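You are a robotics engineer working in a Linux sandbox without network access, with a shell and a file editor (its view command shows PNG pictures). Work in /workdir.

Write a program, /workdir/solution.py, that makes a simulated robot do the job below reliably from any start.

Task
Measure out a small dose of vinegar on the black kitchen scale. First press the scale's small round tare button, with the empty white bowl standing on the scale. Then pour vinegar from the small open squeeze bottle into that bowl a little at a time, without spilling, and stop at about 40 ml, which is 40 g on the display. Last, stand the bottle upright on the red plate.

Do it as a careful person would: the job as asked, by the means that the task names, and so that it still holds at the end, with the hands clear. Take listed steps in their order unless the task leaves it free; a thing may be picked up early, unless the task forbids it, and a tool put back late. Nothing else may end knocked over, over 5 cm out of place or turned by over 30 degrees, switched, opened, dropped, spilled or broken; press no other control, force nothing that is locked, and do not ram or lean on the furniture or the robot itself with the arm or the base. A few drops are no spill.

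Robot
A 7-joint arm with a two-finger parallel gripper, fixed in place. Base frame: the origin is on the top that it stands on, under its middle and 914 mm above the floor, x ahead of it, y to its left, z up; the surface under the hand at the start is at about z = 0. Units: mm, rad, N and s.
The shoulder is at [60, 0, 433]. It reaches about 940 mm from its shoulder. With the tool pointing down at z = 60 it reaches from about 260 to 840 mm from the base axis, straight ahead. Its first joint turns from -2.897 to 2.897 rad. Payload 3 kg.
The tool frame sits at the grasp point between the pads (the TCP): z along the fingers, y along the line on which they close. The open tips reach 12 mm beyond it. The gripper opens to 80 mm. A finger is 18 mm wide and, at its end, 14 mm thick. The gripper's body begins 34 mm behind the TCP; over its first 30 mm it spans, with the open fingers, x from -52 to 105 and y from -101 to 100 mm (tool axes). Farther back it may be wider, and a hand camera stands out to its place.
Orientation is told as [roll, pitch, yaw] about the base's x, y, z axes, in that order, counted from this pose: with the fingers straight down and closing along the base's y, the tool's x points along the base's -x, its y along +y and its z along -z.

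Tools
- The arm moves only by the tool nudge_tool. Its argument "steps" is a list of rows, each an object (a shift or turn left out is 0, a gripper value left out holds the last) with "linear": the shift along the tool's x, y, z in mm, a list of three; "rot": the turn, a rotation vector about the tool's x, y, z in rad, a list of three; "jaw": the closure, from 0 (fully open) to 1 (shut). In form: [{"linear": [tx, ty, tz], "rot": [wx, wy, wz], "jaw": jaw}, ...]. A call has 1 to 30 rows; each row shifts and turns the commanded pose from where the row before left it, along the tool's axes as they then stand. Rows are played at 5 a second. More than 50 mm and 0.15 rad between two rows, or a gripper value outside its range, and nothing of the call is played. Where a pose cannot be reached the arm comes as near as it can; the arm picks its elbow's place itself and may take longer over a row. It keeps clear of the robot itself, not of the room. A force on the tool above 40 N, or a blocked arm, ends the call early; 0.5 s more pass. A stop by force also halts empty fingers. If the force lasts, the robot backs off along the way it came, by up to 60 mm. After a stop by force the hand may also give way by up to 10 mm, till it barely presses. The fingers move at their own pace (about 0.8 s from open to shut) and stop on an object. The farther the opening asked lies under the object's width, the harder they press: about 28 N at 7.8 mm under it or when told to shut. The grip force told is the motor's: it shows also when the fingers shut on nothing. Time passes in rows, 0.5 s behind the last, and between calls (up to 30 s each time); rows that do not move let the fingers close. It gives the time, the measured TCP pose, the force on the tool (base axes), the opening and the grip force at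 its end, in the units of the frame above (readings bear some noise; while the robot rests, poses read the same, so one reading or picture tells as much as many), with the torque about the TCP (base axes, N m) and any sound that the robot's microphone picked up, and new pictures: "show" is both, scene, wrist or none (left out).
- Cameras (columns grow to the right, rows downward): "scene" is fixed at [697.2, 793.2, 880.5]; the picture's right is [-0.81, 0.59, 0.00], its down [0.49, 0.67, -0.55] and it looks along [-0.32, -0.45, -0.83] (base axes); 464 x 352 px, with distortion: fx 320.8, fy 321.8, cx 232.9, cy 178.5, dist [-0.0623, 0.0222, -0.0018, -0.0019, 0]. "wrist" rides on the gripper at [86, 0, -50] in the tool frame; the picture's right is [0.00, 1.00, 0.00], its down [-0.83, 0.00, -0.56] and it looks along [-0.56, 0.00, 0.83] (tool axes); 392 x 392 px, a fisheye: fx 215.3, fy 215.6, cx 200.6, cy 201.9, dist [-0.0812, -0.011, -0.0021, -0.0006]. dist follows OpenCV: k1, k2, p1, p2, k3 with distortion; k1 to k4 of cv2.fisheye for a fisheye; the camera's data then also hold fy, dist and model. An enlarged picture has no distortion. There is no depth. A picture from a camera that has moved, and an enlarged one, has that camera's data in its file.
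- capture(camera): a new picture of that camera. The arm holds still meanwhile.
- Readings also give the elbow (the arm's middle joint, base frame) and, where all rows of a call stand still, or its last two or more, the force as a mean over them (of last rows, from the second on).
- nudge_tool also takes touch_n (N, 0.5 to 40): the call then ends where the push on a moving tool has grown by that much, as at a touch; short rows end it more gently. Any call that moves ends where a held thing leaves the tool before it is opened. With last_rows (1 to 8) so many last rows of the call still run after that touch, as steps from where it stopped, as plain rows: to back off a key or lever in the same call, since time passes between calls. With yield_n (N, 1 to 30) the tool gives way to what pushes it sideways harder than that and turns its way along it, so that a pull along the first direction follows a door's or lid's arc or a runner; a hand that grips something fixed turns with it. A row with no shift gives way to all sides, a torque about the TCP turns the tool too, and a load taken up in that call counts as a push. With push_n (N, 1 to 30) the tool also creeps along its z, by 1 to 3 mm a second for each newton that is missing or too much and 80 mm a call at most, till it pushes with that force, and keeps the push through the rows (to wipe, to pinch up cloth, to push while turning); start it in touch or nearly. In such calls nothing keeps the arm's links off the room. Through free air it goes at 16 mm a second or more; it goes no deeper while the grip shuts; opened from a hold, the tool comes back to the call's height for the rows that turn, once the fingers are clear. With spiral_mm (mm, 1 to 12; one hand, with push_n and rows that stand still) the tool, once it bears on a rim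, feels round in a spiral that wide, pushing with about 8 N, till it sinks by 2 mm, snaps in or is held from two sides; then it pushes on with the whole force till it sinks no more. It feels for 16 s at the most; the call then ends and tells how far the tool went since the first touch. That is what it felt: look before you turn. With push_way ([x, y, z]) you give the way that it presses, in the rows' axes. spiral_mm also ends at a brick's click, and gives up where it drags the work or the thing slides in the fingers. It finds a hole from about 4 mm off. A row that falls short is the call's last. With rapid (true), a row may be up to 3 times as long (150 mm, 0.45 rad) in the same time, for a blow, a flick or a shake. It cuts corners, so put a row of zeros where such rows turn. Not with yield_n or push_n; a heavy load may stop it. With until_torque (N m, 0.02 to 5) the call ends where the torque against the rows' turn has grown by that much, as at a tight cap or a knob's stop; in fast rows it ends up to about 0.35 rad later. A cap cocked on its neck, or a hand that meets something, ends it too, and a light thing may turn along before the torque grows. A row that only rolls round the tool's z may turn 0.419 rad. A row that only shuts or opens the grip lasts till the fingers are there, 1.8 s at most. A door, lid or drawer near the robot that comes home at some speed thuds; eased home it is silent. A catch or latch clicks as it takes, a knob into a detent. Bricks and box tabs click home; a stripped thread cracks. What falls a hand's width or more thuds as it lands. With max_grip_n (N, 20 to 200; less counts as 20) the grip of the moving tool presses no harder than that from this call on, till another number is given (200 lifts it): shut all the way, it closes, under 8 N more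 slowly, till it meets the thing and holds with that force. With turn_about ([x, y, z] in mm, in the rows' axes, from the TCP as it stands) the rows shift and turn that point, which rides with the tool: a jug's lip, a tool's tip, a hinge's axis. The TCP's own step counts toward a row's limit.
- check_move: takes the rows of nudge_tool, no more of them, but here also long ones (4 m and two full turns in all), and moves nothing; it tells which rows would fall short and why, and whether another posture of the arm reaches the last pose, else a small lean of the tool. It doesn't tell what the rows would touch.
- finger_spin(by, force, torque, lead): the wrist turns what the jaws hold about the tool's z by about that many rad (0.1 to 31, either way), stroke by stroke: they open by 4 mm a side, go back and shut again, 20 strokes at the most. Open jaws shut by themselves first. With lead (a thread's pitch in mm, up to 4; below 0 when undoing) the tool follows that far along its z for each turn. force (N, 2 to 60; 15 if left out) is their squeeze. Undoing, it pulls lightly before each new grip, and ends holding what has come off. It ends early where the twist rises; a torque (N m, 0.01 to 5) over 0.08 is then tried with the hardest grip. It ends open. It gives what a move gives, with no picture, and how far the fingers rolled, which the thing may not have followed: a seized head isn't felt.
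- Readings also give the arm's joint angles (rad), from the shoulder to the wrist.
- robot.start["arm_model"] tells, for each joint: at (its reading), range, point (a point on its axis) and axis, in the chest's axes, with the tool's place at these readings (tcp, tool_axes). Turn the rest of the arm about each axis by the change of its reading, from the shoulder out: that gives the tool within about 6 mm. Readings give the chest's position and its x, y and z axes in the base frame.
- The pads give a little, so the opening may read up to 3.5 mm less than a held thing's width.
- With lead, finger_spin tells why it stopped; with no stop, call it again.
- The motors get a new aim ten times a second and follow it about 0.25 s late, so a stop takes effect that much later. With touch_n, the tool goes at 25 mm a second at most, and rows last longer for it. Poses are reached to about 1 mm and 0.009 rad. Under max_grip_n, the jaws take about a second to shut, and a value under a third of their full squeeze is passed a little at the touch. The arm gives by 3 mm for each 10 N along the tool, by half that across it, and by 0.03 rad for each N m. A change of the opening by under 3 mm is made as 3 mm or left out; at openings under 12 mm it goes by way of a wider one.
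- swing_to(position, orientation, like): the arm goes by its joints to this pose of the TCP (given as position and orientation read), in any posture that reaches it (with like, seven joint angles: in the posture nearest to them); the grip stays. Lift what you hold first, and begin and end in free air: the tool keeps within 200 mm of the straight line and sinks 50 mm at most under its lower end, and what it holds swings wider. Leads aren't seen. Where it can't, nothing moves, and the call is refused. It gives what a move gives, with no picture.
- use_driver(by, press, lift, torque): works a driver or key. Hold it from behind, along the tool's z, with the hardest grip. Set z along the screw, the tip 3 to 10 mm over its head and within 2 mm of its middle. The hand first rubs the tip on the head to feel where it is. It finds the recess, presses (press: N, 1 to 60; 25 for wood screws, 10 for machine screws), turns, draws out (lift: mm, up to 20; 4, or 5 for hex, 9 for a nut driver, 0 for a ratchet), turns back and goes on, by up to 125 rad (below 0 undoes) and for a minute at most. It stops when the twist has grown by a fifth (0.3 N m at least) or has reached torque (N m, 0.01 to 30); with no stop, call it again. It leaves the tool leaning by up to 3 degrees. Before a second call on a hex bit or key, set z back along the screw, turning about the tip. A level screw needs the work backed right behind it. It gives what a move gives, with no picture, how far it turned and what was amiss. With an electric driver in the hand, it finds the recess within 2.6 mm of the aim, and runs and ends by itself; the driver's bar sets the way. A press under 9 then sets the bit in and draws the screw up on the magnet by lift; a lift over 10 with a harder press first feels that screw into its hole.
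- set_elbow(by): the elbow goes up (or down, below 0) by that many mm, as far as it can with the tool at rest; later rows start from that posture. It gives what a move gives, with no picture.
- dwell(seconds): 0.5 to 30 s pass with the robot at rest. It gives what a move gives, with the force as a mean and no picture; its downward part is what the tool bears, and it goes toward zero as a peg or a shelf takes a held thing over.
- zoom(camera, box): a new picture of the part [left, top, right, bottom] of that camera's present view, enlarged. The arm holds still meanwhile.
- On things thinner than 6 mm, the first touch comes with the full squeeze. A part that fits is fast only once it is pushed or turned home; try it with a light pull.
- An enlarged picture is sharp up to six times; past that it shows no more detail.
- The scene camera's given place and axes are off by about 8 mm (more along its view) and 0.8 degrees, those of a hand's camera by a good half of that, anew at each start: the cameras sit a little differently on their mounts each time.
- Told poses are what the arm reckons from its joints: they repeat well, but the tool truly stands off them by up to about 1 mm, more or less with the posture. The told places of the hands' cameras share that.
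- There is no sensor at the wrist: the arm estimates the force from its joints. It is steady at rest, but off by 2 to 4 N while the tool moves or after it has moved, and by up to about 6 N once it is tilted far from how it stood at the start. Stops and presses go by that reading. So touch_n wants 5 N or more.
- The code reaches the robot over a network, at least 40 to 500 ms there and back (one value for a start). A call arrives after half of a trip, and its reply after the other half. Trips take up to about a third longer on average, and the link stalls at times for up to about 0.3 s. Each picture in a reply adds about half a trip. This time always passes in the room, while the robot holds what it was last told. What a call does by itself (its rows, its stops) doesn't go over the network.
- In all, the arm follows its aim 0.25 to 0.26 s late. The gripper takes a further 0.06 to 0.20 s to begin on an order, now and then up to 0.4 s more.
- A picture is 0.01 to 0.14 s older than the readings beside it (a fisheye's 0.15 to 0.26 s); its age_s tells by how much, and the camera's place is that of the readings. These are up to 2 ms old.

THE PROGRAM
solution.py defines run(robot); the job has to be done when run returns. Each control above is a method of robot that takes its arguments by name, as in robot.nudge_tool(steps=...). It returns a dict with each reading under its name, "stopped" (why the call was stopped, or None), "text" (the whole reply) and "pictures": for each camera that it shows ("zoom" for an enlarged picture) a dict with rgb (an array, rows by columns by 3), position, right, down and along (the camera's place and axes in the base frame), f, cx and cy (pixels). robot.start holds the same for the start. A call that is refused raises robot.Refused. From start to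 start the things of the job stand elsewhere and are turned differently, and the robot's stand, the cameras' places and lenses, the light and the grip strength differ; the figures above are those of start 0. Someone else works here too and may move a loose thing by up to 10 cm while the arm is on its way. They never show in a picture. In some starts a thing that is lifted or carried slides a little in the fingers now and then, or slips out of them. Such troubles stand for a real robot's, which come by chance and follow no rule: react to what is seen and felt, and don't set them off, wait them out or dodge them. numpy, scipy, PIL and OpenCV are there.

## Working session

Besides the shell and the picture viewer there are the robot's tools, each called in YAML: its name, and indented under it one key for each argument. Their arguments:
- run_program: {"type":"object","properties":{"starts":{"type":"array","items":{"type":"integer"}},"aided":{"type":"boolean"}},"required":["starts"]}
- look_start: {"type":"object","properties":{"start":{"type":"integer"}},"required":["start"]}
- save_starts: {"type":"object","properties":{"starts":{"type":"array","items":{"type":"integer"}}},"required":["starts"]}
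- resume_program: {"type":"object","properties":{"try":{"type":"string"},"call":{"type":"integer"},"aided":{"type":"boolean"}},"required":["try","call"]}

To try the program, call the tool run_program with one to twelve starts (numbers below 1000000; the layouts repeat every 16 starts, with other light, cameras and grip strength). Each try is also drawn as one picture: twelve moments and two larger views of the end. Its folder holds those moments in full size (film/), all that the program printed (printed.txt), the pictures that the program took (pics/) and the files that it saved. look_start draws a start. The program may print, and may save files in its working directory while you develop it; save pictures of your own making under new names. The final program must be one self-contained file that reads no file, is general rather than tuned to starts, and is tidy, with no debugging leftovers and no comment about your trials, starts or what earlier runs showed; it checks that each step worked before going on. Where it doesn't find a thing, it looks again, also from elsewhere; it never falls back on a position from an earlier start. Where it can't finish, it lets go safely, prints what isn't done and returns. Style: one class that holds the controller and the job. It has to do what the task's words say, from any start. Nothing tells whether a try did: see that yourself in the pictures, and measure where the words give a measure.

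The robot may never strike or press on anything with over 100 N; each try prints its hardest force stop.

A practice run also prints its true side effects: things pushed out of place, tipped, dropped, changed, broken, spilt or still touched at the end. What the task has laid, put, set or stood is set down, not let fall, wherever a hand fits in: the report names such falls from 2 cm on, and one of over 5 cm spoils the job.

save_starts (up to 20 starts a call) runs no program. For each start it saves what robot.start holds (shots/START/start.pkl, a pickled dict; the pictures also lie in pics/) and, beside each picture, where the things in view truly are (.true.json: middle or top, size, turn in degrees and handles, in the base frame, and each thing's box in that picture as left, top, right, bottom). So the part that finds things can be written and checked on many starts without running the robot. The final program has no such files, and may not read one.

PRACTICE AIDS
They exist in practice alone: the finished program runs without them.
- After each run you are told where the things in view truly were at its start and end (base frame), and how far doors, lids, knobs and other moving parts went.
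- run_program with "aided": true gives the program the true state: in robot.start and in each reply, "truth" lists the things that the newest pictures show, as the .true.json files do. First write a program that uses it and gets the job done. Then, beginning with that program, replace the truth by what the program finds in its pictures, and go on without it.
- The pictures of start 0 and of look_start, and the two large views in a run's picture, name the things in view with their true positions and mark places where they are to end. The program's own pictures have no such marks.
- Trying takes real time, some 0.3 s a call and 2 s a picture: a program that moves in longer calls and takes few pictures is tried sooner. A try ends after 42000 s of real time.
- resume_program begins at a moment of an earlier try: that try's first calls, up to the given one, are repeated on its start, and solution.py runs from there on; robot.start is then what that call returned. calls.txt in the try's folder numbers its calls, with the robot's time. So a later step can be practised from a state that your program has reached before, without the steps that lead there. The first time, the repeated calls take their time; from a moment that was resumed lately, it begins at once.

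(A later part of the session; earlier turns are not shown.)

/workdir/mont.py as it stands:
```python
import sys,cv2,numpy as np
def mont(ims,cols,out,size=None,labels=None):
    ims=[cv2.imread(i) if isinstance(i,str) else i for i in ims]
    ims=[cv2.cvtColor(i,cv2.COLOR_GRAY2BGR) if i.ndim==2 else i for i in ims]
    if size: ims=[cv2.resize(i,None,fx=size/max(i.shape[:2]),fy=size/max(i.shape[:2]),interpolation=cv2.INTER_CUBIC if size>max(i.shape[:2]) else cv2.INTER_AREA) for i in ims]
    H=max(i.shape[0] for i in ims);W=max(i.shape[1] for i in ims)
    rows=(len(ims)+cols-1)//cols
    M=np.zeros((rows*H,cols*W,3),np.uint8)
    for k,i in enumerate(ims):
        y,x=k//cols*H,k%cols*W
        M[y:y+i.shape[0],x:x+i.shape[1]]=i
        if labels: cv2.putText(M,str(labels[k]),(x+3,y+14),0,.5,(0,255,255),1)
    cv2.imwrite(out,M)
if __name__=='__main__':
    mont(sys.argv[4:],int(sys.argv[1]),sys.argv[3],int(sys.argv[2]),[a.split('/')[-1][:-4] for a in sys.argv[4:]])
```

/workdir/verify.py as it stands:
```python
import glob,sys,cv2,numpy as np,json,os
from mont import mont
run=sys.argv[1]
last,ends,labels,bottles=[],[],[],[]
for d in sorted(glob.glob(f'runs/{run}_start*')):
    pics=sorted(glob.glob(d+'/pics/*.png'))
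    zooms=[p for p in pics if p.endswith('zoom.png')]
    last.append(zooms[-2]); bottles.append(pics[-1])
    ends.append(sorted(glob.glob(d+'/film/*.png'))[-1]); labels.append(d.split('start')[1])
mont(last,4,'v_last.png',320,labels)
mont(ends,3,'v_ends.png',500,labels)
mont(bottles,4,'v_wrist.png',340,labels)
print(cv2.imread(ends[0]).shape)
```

run_program:
  starts: [148,149,150,151,152,153,154,155,156,157,158,159]

```text
start 148: the program ran to its end; ended at 219 s after 145 calls; force stops 0; side effects: none; picture: runs/043_start148/film.png
truly, at the start (base frame, mm): kitchen scale tare button middle [561.0, 558.0, 19.0], slid to -0.0 (shut 0.0, open 2.0); vinegar squeeze bottle middle [347.0, 273.0, 58.0], turned -37.0 degrees; small white bowl middle [446.0, 584.0, 46.0], turned 45.0 degrees; red side plate middle [64.0, 329.0, 14.0], turned 109.0 degrees; lid middle [152.0, 803.0, 264.0], turned 45.0 degrees; dial middle [255.0, 650.0, 48.0], turned to 0.0 degrees (shut 0.0, open 355.0); kitchen timer middle [255.0, 650.0, 17.0], turned 35.0 degrees; frying oil bottle middle [152.0, 803.0, 134.0], turned 45.0 degrees; kitchen scale middle [460.0, 573.0, 9.0], turned 49.0 degrees
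truly, at the end (base frame, mm): kitchen scale tare button middle [561.0, 558.0, 19.0], slid to -0.0 (shut 0.0, open 2.0); vinegar squeeze bottle middle [65.0, 329.0, 63.0], turned 14.0 degrees; small white bowl middle [446.0, 584.0, 46.0], turned 45.0 degrees; red side plate middle [64.0, 329.0, 14.0], turned 109.0 degrees; dial middle [255.0, 650.0, 48.0], turned to 0.0 degrees (shut 0.0, open 355.0); kitchen timer middle [255.0, 650.0, 17.0], turned 35.0 degrees
truly, parts that move: kitchen scale tare button slides from 0 (shut) to 2 (open) mm: -0 at the start, -0 to 1.6 on the way, -0 at the end; dial turns from 0 (shut) to 355 (open) degrees: 0 at the start, 0 to 0 on the way, 0 at the end; pan unit top drawer slides from 0 (shut) to 460 (open) mm: 0 at the start, 0 to 0 on the way, 0 at the end; induction plate heat dial turns from 210 (shut) to 0 (open) degrees: 210 at the start, 210 to 210 on the way, 210 at the end; kitchen tongs arm turns from 0 (shut) to 7 (open) degrees: -0 at the start, -0 to -0 on the way, -0 at the end
The scale is tared.
Done: 41 g are in the bowl and the bottle stands on the plate.

start 149: the program ran to its end; ended at 200 s after 153 calls; force stops 0; side effects: none; picture: runs/043_start149/film.png
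truly, at the start (base frame, mm): kitchen scale tare button middle [841.0, -2.0, 19.0], slid to -0.0 (shut 0.0, open 2.0); vinegar squeeze bottle middle [460.0, -6.0, 58.0], turned 43.0 degrees; small white bowl middle [779.0, 98.0, 46.0], turned 0.0 degrees; red side plate middle [471.0, 165.0, 14.0], turned -175.0 degrees; lid middle [725.0, 460.0, 264.0], turned 0.0 degrees; dial middle [690.0, 280.0, 48.0], turned to 0.0 degrees (shut 0.0, open 355.0); kitchen tongs middle [222.0, 470.0, 98.0], turned 0.0 degrees; frying oil bottle middle [725.0, 460.0, 134.0], turned 0.0 degrees; kitchen tongs arm middle [215.0, 495.0, 98.0], turned to -0.0 degrees (shut 0.0, open 7.0); kitchen timer middle [690.0, 280.0, 17.0], turned -10.0 degrees; walnut chopping board middle [250.0, 572.0, 29.0], turned 1.0 degrees; chicken cutlet middle [214.0, 591.0, 75.0]
truly, at the end (base frame, mm): kitchen scale tare button middle [841.0, -2.0, 19.0], slid to -0.0 (shut 0.0, open 2.0); vinegar squeeze bottle middle [471.0, 162.0, 63.0], turned 66.0 degrees; small white bowl middle [779.0, 98.0, 46.0], turned 0.0 degrees; red side plate middle [471.0, 165.0, 14.0], turned -175.0 degrees; dial middle [690.0, 280.0, 48.0], turned to 0.0 degrees (shut 0.0, open 355.0); kitchen scale middle [780.0, 80.0, 9.0], turned 4.0 degrees; kitchen timer middle [690.0, 280.0, 17.0], turned -10.0 degrees
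truly, parts that move: kitchen scale tare button slides from 0 (shut) to 2 (open) mm: -0 at the start, -0 to 1.2 on the way, -0 at the end; dial turns from 0 (shut) to 355 (open) degrees: 0 at the start, 0 to 0 on the way, 0 at the end; kitchen tongs arm turns from 0 (shut) to 7 (open) degrees: -0 at the start, -0 to -0 on the way, -0 at the end; pan unit top drawer slides from 0 (shut) to 460 (open) mm: 0 at the start, 0 to 0 on the way, 0 at the end; induction plate heat dial turns from 210 (shut) to 0 (open) degrees: 210 at the start, 210 to 210 on the way, 210 at the end
The scale is tared.
Done: 40 g are in the bowl and the bottle stands on the plate.

start 150: the program ran to its end; ended at 203 s after 144 calls; force stops 0; side effects: none; picture: runs/043_start150/film.png
truly, at the start (base frame, mm): kitchen scale tare button middle [631.0, 628.0, 19.0], slid to -0.0 (shut 0.0, open 2.0); vinegar squeeze bottle middle [529.0, 399.0, 58.0], turned 18.0 degrees; small white bowl middle [517.0, 655.0, 46.0], turned 45.0 degrees; red side plate middle [312.0, 309.0, 14.0], turned -26.0 degrees
truly, at the end (base frame, mm): kitchen scale tare button middle [631.0, 629.0, 19.0], slid to -0.0 (shut 0.0, open 2.0); vinegar squeeze bottle middle [316.0, 304.0, 63.0], turned 28.0 degrees; small white bowl middle [517.0, 655.0, 46.0], turned 45.0 degrees; red side plate middle [312.0, 309.0, 14.0], turned -26.0 degrees
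truly, parts that move: kitchen scale tare button slides from 0 (shut) to 2 (open) mm: -0 at the start, -0 to 0.8 on the way, -0 at the end; dial turns from 0 (shut) to 355 (open) degrees: 0 at the start, 0 to 0 on the way, 0 at the end; pan unit top drawer slides from 0 (shut) to 460 (open) mm: 0 at the start, 0 to 0 on the way, 0 at the end; induction plate heat dial turns from 210 (shut) to 0 (open) degrees: 210 at the start, 210 to 210 on the way, 210 at the end
The scale is tared.
Done: 39 g are in the bowl and the bottle stands on the plate.

start 151: the program ran to its end; ended at 191 s after 156 calls; force stops 0; side effects: none; picture: runs/043_start151/film.png
truly, at the start (base frame, mm): kitchen scale tare button middle [631.0, 629.0, 19.0], slid to -0.0 (shut 0.0, open 2.0); vinegar squeeze bottle middle [434.0, 332.0, 58.0], turned 16.0 degrees; small white bowl middle [517.0, 655.0, 46.0], turned 45.0 degrees; red side plate middle [291.0, 493.0, 14.0], turned -178.0 degrees; kitchen tongs middle [-140.0, 524.0, 98.0], turned 45.0 degrees; kitchen tongs arm middle [-163.0, 537.0, 98.0], turned to -0.0 degrees (shut 0.0, open 7.0); chicken cutlet middle [-231.0, 604.0, 75.0]; upper sheet pan middle [-285.0, 507.0, 79.0], turned 45.0 degrees; lower sheet pan middle [-285.0, 507.0, 72.0], turned 45.0 degrees; walnut chopping board middle [-192.0, 617.0, 29.0], turned 46.0 degrees; chicken cutlet middle [-298.0, 523.0, 74.0]; chicken cutlet middle [-319.0, 401.0, 74.0]
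truly, at the end (base frame, mm): kitchen scale tare button middle [631.0, 629.0, 19.0], slid to -0.0 (shut 0.0, open 2.0); vinegar squeeze bottle middle [291.0, 493.0, 63.0], turned 39.0 degrees; small white bowl middle [517.0, 655.0, 46.0], turned 45.0 degrees; red side plate middle [291.0, 493.0, 14.0], turned -178.0 degrees; kitchen scale middle [530.0, 644.0, 9.0], turned 49.0 degrees; dial middle [325.0, 721.0, 48.0], turned to 0.0 degrees (shut 0.0, open 355.0); kitchen timer middle [325.0, 721.0, 17.0], turned 35.0 degrees
truly, parts that move: kitchen scale tare button slides from 0 (shut) to 2 (open) mm: -0 at the start, -0 to 1.2 on the way, -0 at the end; kitchen tongs arm turns from 0 (shut) to 7 (open) degrees: -0 at the start, -0 to -0 on the way, -0 at the end; dial turns from 0 (shut) to 355 (open) degrees: 0 at the start, 0 to 0 on the way, 0 at the end; pan unit top drawer slides from 0 (shut) to 460 (open) mm: 0 at the start, 0 to 0 on the way, 0 at the end; induction plate heat dial turns from 210 (shut) to 0 (open) degrees: 210 at the start, 210 to 210 on the way, 210 at the end
The scale is tared.
Done: 41 g are in the bowl and the bottle stands on the plate.

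start 152: the program ran to its end; ended at 221 s after 166 calls; force stops 0; side effects: none; picture: runs/043_start152/film.png
truly, at the start (base frame, mm): kitchen scale tare button middle [631.0, 629.0, 19.0], slid to -0.0 (shut 0.0, open 2.0); vinegar squeeze bottle middle [449.0, 357.0, 58.0], turned -98.0 degrees; small white bowl middle [517.0, 655.0, 46.0], turned 45.0 degrees; red side plate middle [236.0, 494.0, 14.0], turned 156.0 degrees
truly, at the end (base frame, mm): vinegar squeeze bottle middle [238.0, 493.0, 63.0], turned -76.0 degrees; small white bowl middle [517.0, 655.0, 46.0], turned 45.0 degrees; red side plate middle [236.0, 494.0, 14.0], turned 156.0 degrees; dial middle [325.0, 721.0, 48.0], turned to 0.0 degrees (shut 0.0, open 355.0); kitchen scale middle [530.0, 643.0, 9.0], turned 49.0 degrees; kitchen timer middle [325.0, 721.0, 17.0], turned 35.0 degrees
truly, parts that move: kitchen scale tare button slides from 0 (shut) to 2 (open) mm: -0 at the start, -0 to 0.9 on the way, -0 at the end; dial turns from 0 (shut) to 355 (open) degrees: 0 at the start, 0 to 0 on the way, 0 at the end; pan unit top drawer slides from 0 (shut) to 460 (open) mm: 0 at the start, 0 to 0 on the way, 0 at the end; induction plate heat dial turns from 210 (shut) to 0 (open) degrees: 210 at the start, 210 to 210 on the way, 210 at the end; kitchen tongs arm turns from 0 (shut) to 7 (open) degrees: -0 at the start, -0 to -0 on the way, -0 at the end
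The scale is tared.
Done: 40 g are in the bowl and the bottle stands on the plate.

start 153: the program ran to its end; ended at 189 s after 147 calls; force stops 0; side effects: none; picture: runs/043_start153/film.png
truly, at the start (base frame, mm): kitchen scale tare button middle [631.0, 628.0, 19.0], slid to -0.0 (shut 0.0, open 2.0); vinegar squeeze bottle middle [334.0, 370.0, 58.0], turned 67.0 degrees; small white bowl middle [517.0, 655.0, 46.0], turned 45.0 degrees; red side plate middle [291.0, 538.0, 14.0], turned 54.0 degrees; kitchen tongs middle [-140.0, 524.0, 98.0], turned 45.0 degrees; kitchen tongs arm middle [-162.0, 537.0, 98.0], turned to -0.0 degrees (shut 0.0, open 7.0); lid middle [223.0, 873.0, 264.0], turned 45.0 degrees
truly, at the end (base frame, mm): kitchen scale tare button middle [631.0, 629.0, 19.0], slid to -0.0 (shut 0.0, open 2.0); vinegar squeeze bottle middle [291.0, 540.0, 63.0], turned 79.0 degrees; small white bowl middle [517.0, 655.0, 46.0], turned 45.0 degrees; red side plate middle [291.0, 538.0, 14.0], turned 54.0 degrees; kitchen scale middle [530.0, 643.0, 9.0], turned 49.0 degrees; dial middle [325.0, 721.0, 48.0], turned to 0.0 degrees (shut 0.0, open 355.0); kitchen timer middle [325.0, 721.0, 17.0], turned 35.0 degrees
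truly, parts that move: kitchen scale tare button slides from 0 (shut) to 2 (open) mm: -0 at the start, -0 to 2 on the way, -0 at the end; kitchen tongs arm turns from 0 (shut) to 7 (open) degrees: -0 at the start, -0 to -0 on the way, -0 at the end; dial turns from 0 (shut) to 355 (open) degrees: 0 at the start, 0 to 0 on the way, 0 at the end; induction plate heat dial turns from 210 (shut) to 0 (open) degrees: 210 at the start, 210 to 210 on the way, 210 at the end
The scale is tared.
Done: 40 g are in the bowl and the bottle stands on the plate.

start 154: the program ran to its end; ended at 194 s after 150 calls; force stops 0; side effects: none; picture: runs/043_start154/film.png
truly, at the start (base frame, mm): kitchen scale tare button middle [561.0, 558.0, 19.0], slid to -0.0 (shut 0.0, open 2.0); vinegar squeeze bottle middle [458.0, 370.0, 58.0], turned 90.0 degrees; small white bowl middle [446.0, 584.0, 46.0], turned 45.0 degrees; red side plate middle [258.0, 392.0, 14.0], turned -57.0 degrees; kitchen tongs middle [-211.0, 453.0, 98.0], turned 45.0 degrees; kitchen tongs arm middle [-233.0, 466.0, 98.0], turned to -0.0 degrees (shut 0.0, open 7.0); lid middle [152.0, 803.0, 264.0], turned 45.0 degrees; chicken cutlet middle [-302.0, 534.0, 75.0]; walnut chopping board middle [-263.0, 546.0, 29.0], turned 46.0 degrees; dial middle [255.0, 650.0, 48.0], turned to 0.0 degrees (shut 0.0, open 355.0); frying oil bottle middle [152.0, 803.0, 134.0], turned 45.0 degrees
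truly, at the end (base frame, mm): kitchen scale tare button middle [561.0, 558.0, 19.0], slid to -0.0 (shut 0.0, open 2.0); vinegar squeeze bottle middle [257.0, 395.0, 63.0], turned 110.0 degrees; small white bowl middle [446.0, 584.0, 46.0], turned 45.0 degrees; red side plate middle [258.0, 392.0, 14.0], turned -57.0 degrees; kitchen scale middle [460.0, 573.0, 9.0], turned 49.0 degrees; dial middle [255.0, 650.0, 48.0], turned to 0.0 degrees (shut 0.0, open 355.0); kitchen timer middle [255.0, 650.0, 17.0], turned 35.0 degrees
truly, parts that move: kitchen scale tare button slides from 0 (shut) to 2 (open) mm: -0 at the start, -0 to 1.9 on the way, -0 at the end; kitchen tongs arm turns from 0 (shut) to 7 (open) degrees: -0 at the start, -0 to -0 on the way, -0 at the end; dial turns from 0 (shut) to 355 (open) degrees: 0 at the start, 0 to 0 on the way, 0 at the end; pan unit top drawer slides from 0 (shut) to 460 (open) mm: 0 at the start, 0 to 0 on the way, 0 at the end; induction plate heat dial turns from 210 (shut) to 0 (open) degrees: 210 at the start, 210 to 210 on the way, 210 at the end
The scale is tared.
Done: 40 g are in the bowl and the bottle stands on the plate.

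start 155: the program ran to its end; ended at 243 s after 235 calls; force stops 0; side effects: vinegar squeezer tipped; spilled 36 ml or g; vinegar squeezer was dropped, not set down; something was spilt; picture: runs/043_start155/film.png
truly, at the start (base frame, mm): kitchen scale tare button middle [561.0, 558.0, 19.0], slid to -0.0 (shut 0.0, open 2.0); vinegar squeeze bottle middle [397.0, 276.0, 58.0], turned 155.0 degrees; small white bowl middle [446.0, 584.0, 46.0], turned 45.0 degrees; red side plate middle [291.0, 404.0, 14.0], turned -64.0 degrees; kitchen scale middle [460.0, 573.0, 9.0], turned 49.0 degrees
truly, at the end (base frame, mm): kitchen scale tare button middle [561.0, 558.0, 19.0], slid to -0.0 (shut 0.0, open 2.0); vinegar squeeze bottle middle [425.0, 345.0, 24.0], turned 162.0 degrees; small white bowl middle [446.0, 584.0, 46.0], turned 45.0 degrees; red side plate middle [291.0, 404.0, 14.0], turned -64.0 degrees
truly, parts that move: kitchen scale tare button slides from 0 (shut) to 2 (open) mm: -0 at the start, -0 to 1.1 on the way, -0 at the end; dial turns from 0 (shut) to 355 (open) degrees: 0 at the start, 0 to 0 on the way, 0 at the end; pan unit top drawer slides from 0 (shut) to 460 (open) mm: 0 at the start, 0 to 0 on the way, 0 at the end; kitchen tongs arm turns from 0 (shut) to 7 (open) degrees: -0 at the start, -0 to -0 on the way, -0 at the end
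The scale is tared.
Trouble: the bottle has left the fingers
Trouble: the bottle is not to be seen standing
Trouble: the bottle is not to be seen standing
Trouble: the bottle is not to be seen standing
Trouble: the bottle is not to be seen standing
Not done: pour 40 g of vinegar (last reading 0 g); stand the bottle on the plate

start 156: the program ran to its end; ended at 212 s after 148 calls; force stops 0; side effects: none; picture: runs/043_start156/film.png
truly, at the start (base frame, mm): kitchen scale tare button middle [631.0, 628.0, 19.0], slid to -0.0 (shut 0.0, open 2.0); vinegar squeeze bottle middle [497.0, 364.0, 58.0], turned -6.0 degrees; small white bowl middle [517.0, 655.0, 46.0], turned 45.0 degrees; red side plate middle [318.0, 474.0, 14.0], turned -72.0 degrees; kitchen tongs middle [-140.0, 524.0, 98.0], turned 45.0 degrees; kitchen tongs arm middle [-162.0, 537.0, 98.0], turned to -0.0 degrees (shut 0.0, open 7.0); lid middle [223.0, 873.0, 264.0], turned 45.0 degrees; chicken cutlet middle [-231.0, 604.0, 75.0]
truly, at the end (base frame, mm): kitchen scale tare button middle [631.0, 628.0, 19.0], slid to -0.0 (shut 0.0, open 2.0); vinegar squeeze bottle middle [318.0, 476.0, 63.0], turned 16.0 degrees; small white bowl middle [517.0, 655.0, 46.0], turned 45.0 degrees; red side plate middle [318.0, 474.0, 14.0], turned -72.0 degrees; kitchen scale middle [530.0, 643.0, 9.0], turned 49.0 degrees; dial middle [325.0, 721.0, 48.0], turned to 0.0 degrees (shut 0.0, open 355.0); kitchen timer middle [325.0, 721.0, 17.0], turned 35.0 degrees
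truly, parts that move: kitchen scale tare button slides from 0 (shut) to 2 (open) mm: -0 at the start, -0 to 1.6 on the way, -0 at the end; kitchen tongs arm turns from 0 (shut) to 7 (open) degrees: -0 at the start, -0 to -0 on the way, -0 at the end; dial turns from 0 (shut) to 355 (open) degrees: 0 at the start, 0 to 0 on the way, 0 at the end; pan unit top drawer slides from 0 (shut) to 460 (open) mm: 0 at the start, 0 to 0 on the way, 0 at the end; induction plate heat dial turns from 210 (shut) to 0 (open) degrees: 210 at the start, 210 to 210 on the way, 210 at the end
The scale is tared.
Done: 39 g are in the bowl and the bottle stands on the plate.

start 157: the program ran to its end; ended at 217 s after 152 calls; force stops 0; side effects: none; picture: runs/043_start157/film.png
truly, at the start (base frame, mm): kitchen scale tare button middle [791.0, -2.0, 19.0], slid to -0.0 (shut 0.0, open 2.0); vinegar squeeze bottle middle [447.0, -64.0, 58.0], turned 51.0 degrees; small white bowl middle [729.0, 98.0, 46.0], turned 0.0 degrees; red side plate middle [500.0, 124.0, 14.0], turned 102.0 degrees; lid middle [675.0, 460.0, 264.0], turned 0.0 degrees; dial middle [640.0, 280.0, 48.0], turned to 0.0 degrees (shut 0.0, open 355.0); frying oil bottle middle [675.0, 460.0, 134.0], turned 0.0 degrees; kitchen timer middle [640.0, 280.0, 17.0], turned -10.0 degrees; kitchen tongs middle [172.0, 470.0, 98.0], turned 0.0 degrees; kitchen tongs arm middle [165.0, 495.0, 98.0], turned to -0.0 degrees (shut 0.0, open 7.0)
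truly, at the end (base frame, mm): kitchen scale tare button middle [791.0, -2.0, 19.0], slid to -0.0 (shut 0.0, open 2.0); vinegar squeeze bottle middle [500.0, 127.0, 63.0], turned 76.0 degrees; small white bowl middle [729.0, 98.0, 46.0], turned 0.0 degrees; red side plate middle [500.0, 124.0, 14.0], turned 102.0 degrees; kitchen scale middle [730.0, 80.0, 9.0], turned 4.0 degrees; dial middle [640.0, 280.0, 48.0], turned to 0.0 degrees (shut 0.0, open 355.0); kitchen timer middle [640.0, 280.0, 17.0], turned -10.0 degrees
truly, parts that move: kitchen scale tare button slides from 0 (shut) to 2 (open) mm: -0 at the start, -0 to 1.3 on the way, -0 at the end; dial turns from 0 (shut) to 355 (open) degrees: 0 at the start, 0 to 0 on the way, 0 at the end; kitchen tongs arm turns from 0 (shut) to 7 (open) degrees: -0 at the start, -0 to -0 on the way, -0 at the end; pan unit top drawer slides from 0 (shut) to 460 (open) mm: 0 at the start, 0 to 0 on the way, 0 at the end; induction plate heat dial turns from 210 (shut) to 0 (open) degrees: 210 at the start, 210 to 210 on the way, 210 at the end
The scale is tared.
Done: 39 g are in the bowl and the bottle stands on the plate.

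start 158: the program ran to its end; ended at 189 s after 155 calls; force stops 0; side effects: none; picture: runs/043_start158/film.png
truly, at the start (base frame, mm): kitchen scale tare button middle [631.0, 628.0, 19.0], slid to -0.0 (shut 0.0, open 2.0); vinegar squeeze bottle middle [350.0, 407.0, 58.0], turned -121.0 degrees; small white bowl middle [517.0, 655.0, 46.0], turned 45.0 degrees; red side plate middle [211.0, 349.0, 14.0], turned -132.0 degrees
truly, at the end (base frame, mm): kitchen scale tare button middle [631.0, 628.0, 19.0], slid to -0.0 (shut 0.0, open 2.0); vinegar squeeze bottle middle [213.0, 348.0, 63.0], turned -110.0 degrees; small white bowl middle [517.0, 655.0, 46.0], turned 45.0 degrees; red side plate middle [211.0, 349.0, 14.0], turned -132.0 degrees
truly, parts that move: kitchen scale tare button slides from 0 (shut) to 2 (open) mm: -0 at the start, -0 to 1.2 on the way, -0 at the end; dial turns from 0 (shut) to 355 (open) degrees: 0 at the start, 0 to 0 on the way, 0 at the end; pan unit top drawer slides from 0 (shut) to 460 (open) mm: 0 at the start, 0 to 0 on the way, 0 at the end; induction plate heat dial turns from 210 (shut) to 0 (open) degrees: 210 at the start, 210 to 210 on the way, 210 at the end; kitchen tongs arm turns from 0 (shut) to 7 (open) degrees: -0 at the start, -0 to -0 on the way, -0 at the end
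The scale is tared.
Done: 40 g are in the bowl and the bottle stands on the plate.

start 159: the program ran to its end; ended at 218 s after 147 calls; force stops 0; side effects: none; picture: runs/043_start159/film.png
truly, at the start (base frame, mm): kitchen scale tare button middle [631.0, 628.0, 19.0], slid to -0.0 (shut 0.0, open 2.0); vinegar squeeze bottle middle [371.0, 419.0, 58.0], turned 27.0 degrees; small white bowl middle [517.0, 655.0, 46.0], turned 45.0 degrees; red side plate middle [252.0, 281.0, 14.0], turned 163.0 degrees; lid middle [223.0, 873.0, 264.0], turned 45.0 degrees; dial middle [325.0, 721.0, 48.0], turned to 0.0 degrees (shut 0.0, open 355.0); kitchen tongs middle [-140.0, 524.0, 98.0], turned 45.0 degrees
truly, at the end (base frame, mm): kitchen scale tare button middle [631.0, 628.0, 19.0], slid to -0.0 (shut 0.0, open 2.0); vinegar squeeze bottle middle [252.0, 281.0, 63.0], turned 29.0 degrees; small white bowl middle [517.0, 655.0, 46.0], turned 45.0 degrees; red side plate middle [252.0, 281.0, 14.0], turned 163.0 degrees
truly, parts that move: kitchen scale tare button slides from 0 (shut) to 2 (open) mm: -0 at the start, -0 to 2 on the way, -0 at the end; dial turns from 0 (shut) to 355 (open) degrees: 0 at the start, 0 to 0 on the way, 0 at the end; pan unit top drawer slides from 0 (shut) to 460 (open) mm: 0 at the start, 0 to 0 on the way, 0 at the end; induction plate heat dial turns from 210 (shut) to 0 (open) degrees: 210 at the start, 210 to 210 on the way, 210 at the end
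The scale is tared.
Done: 39 g are in the bowl and the bottle stands on the plate.
```

```bash
cd /workdir && python3 verify.py 043 && sed -n 34,48p runs/043_start155/calls.txt | tr '\n' ';'; echo; P=runs/043_start155/pics; ls $P | grep png | sed -n 16,32p | tr '\n' ' '; python3 mont.py 3 400 v_155.png $(ls $P/*.png | sed -n 21,26p); cmp solution.py final.py && cmp solution.py runs/043_start159/solution.py && echo same
```

```text
(400, 640, 3)
34 58.1 s check_move;35 60.0 s nudge_tool;36 60.2 s zoom;37 62.8 s nudge_tool;38 62.9 s zoom;39 67.5 s nudge_tool;40 69.4 s nudge_tool;41 72.5 s nudge_tool;42 72.6 s capture;43 76.0 s nudge_tool;44 77.7 s dwell;45 79.9 s nudge_tool;46 82.0 s nudge_tool;47 82.2 s zoom;48 82.5 s capture;
024_zoom.png 028_zoom.png 034_zoom.png 037_zoom.png 040_zoom.png 041_wrist.png 044_zoom.png 047_zoom.png 052_wrist.png 059_zoom.png 060_wrist.png 061_zoom.png 062_scene.png 063_zoom.png 064_zoom.png 065_zoom.png 066_zoom.png same
```

View /workdir/v_last.png

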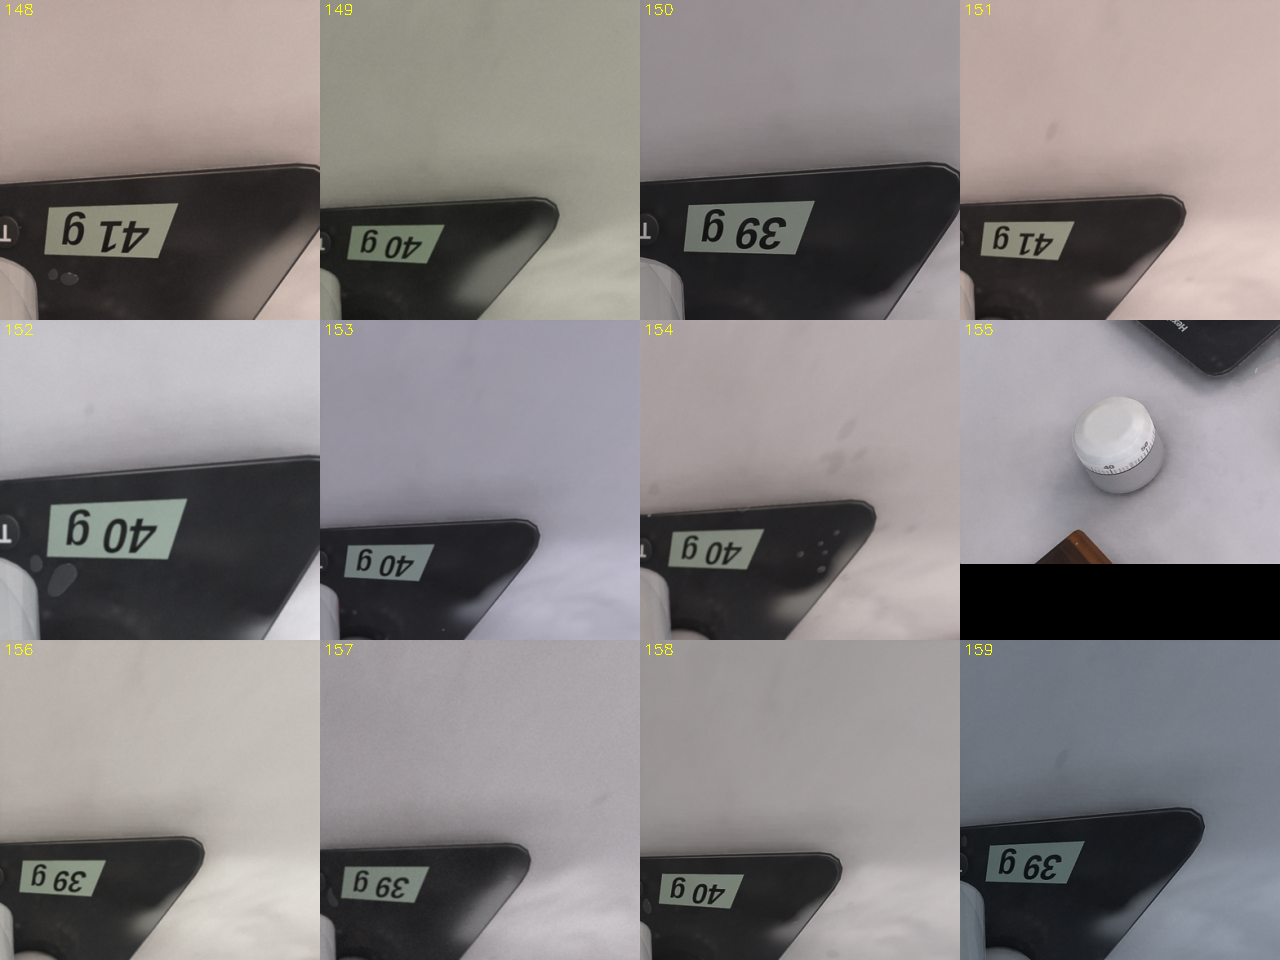

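View /workdir/v_wrist.png

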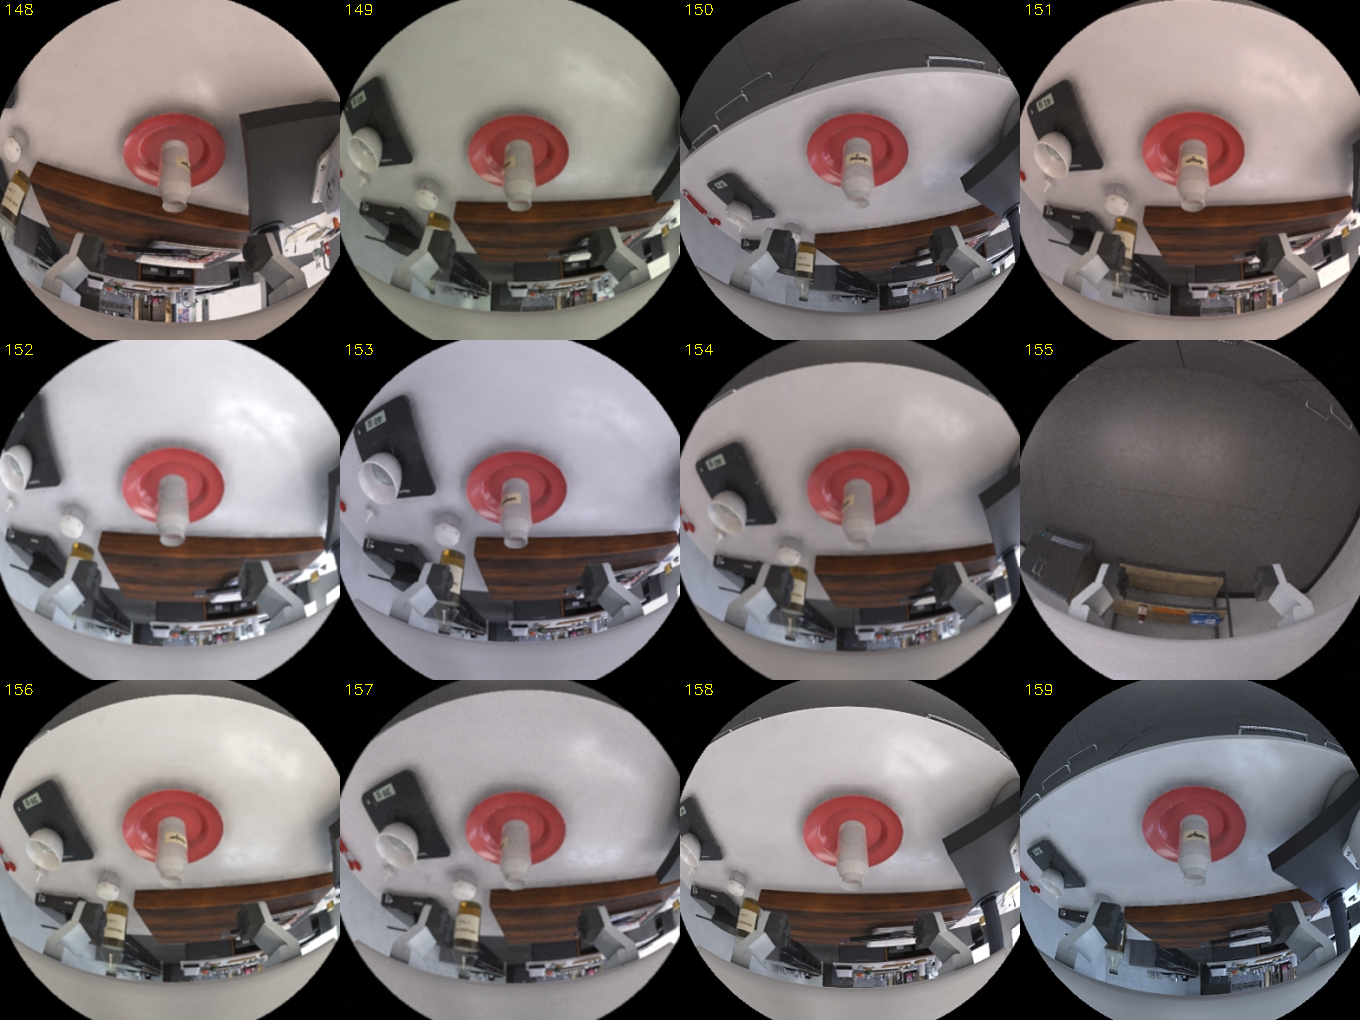

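View /workdir/v_155.png

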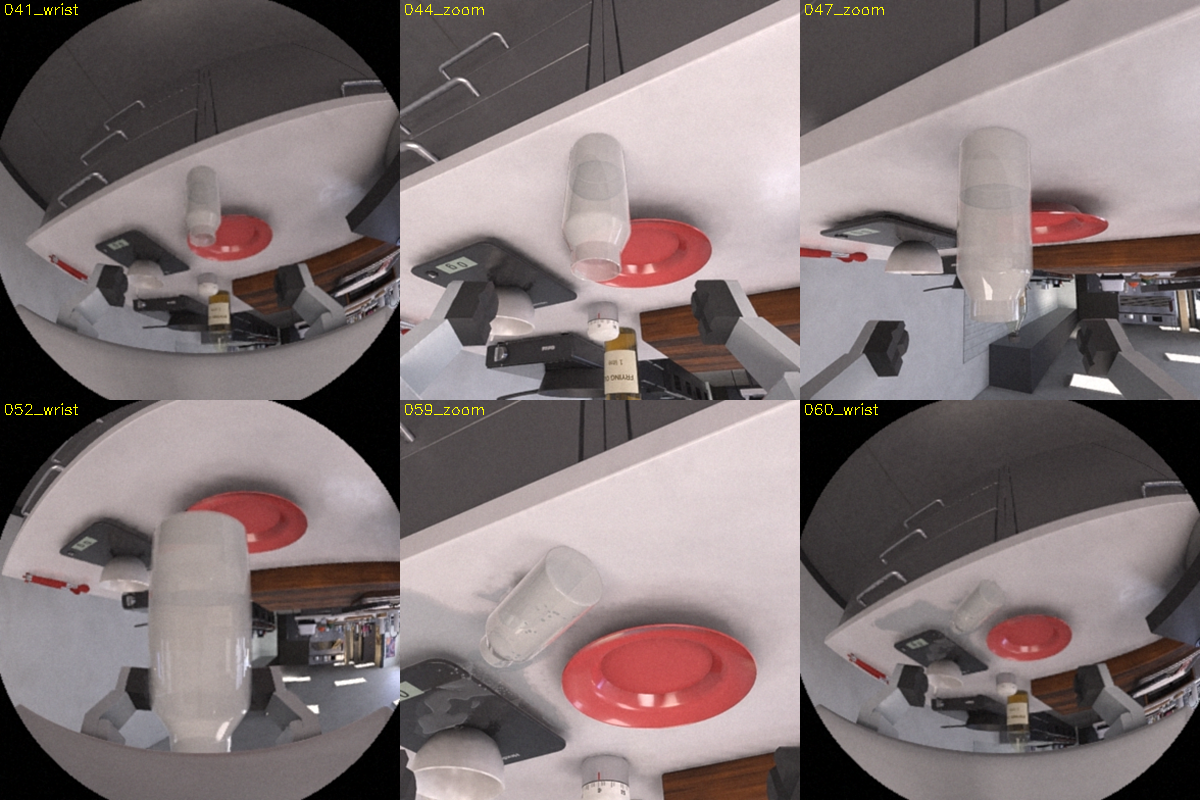

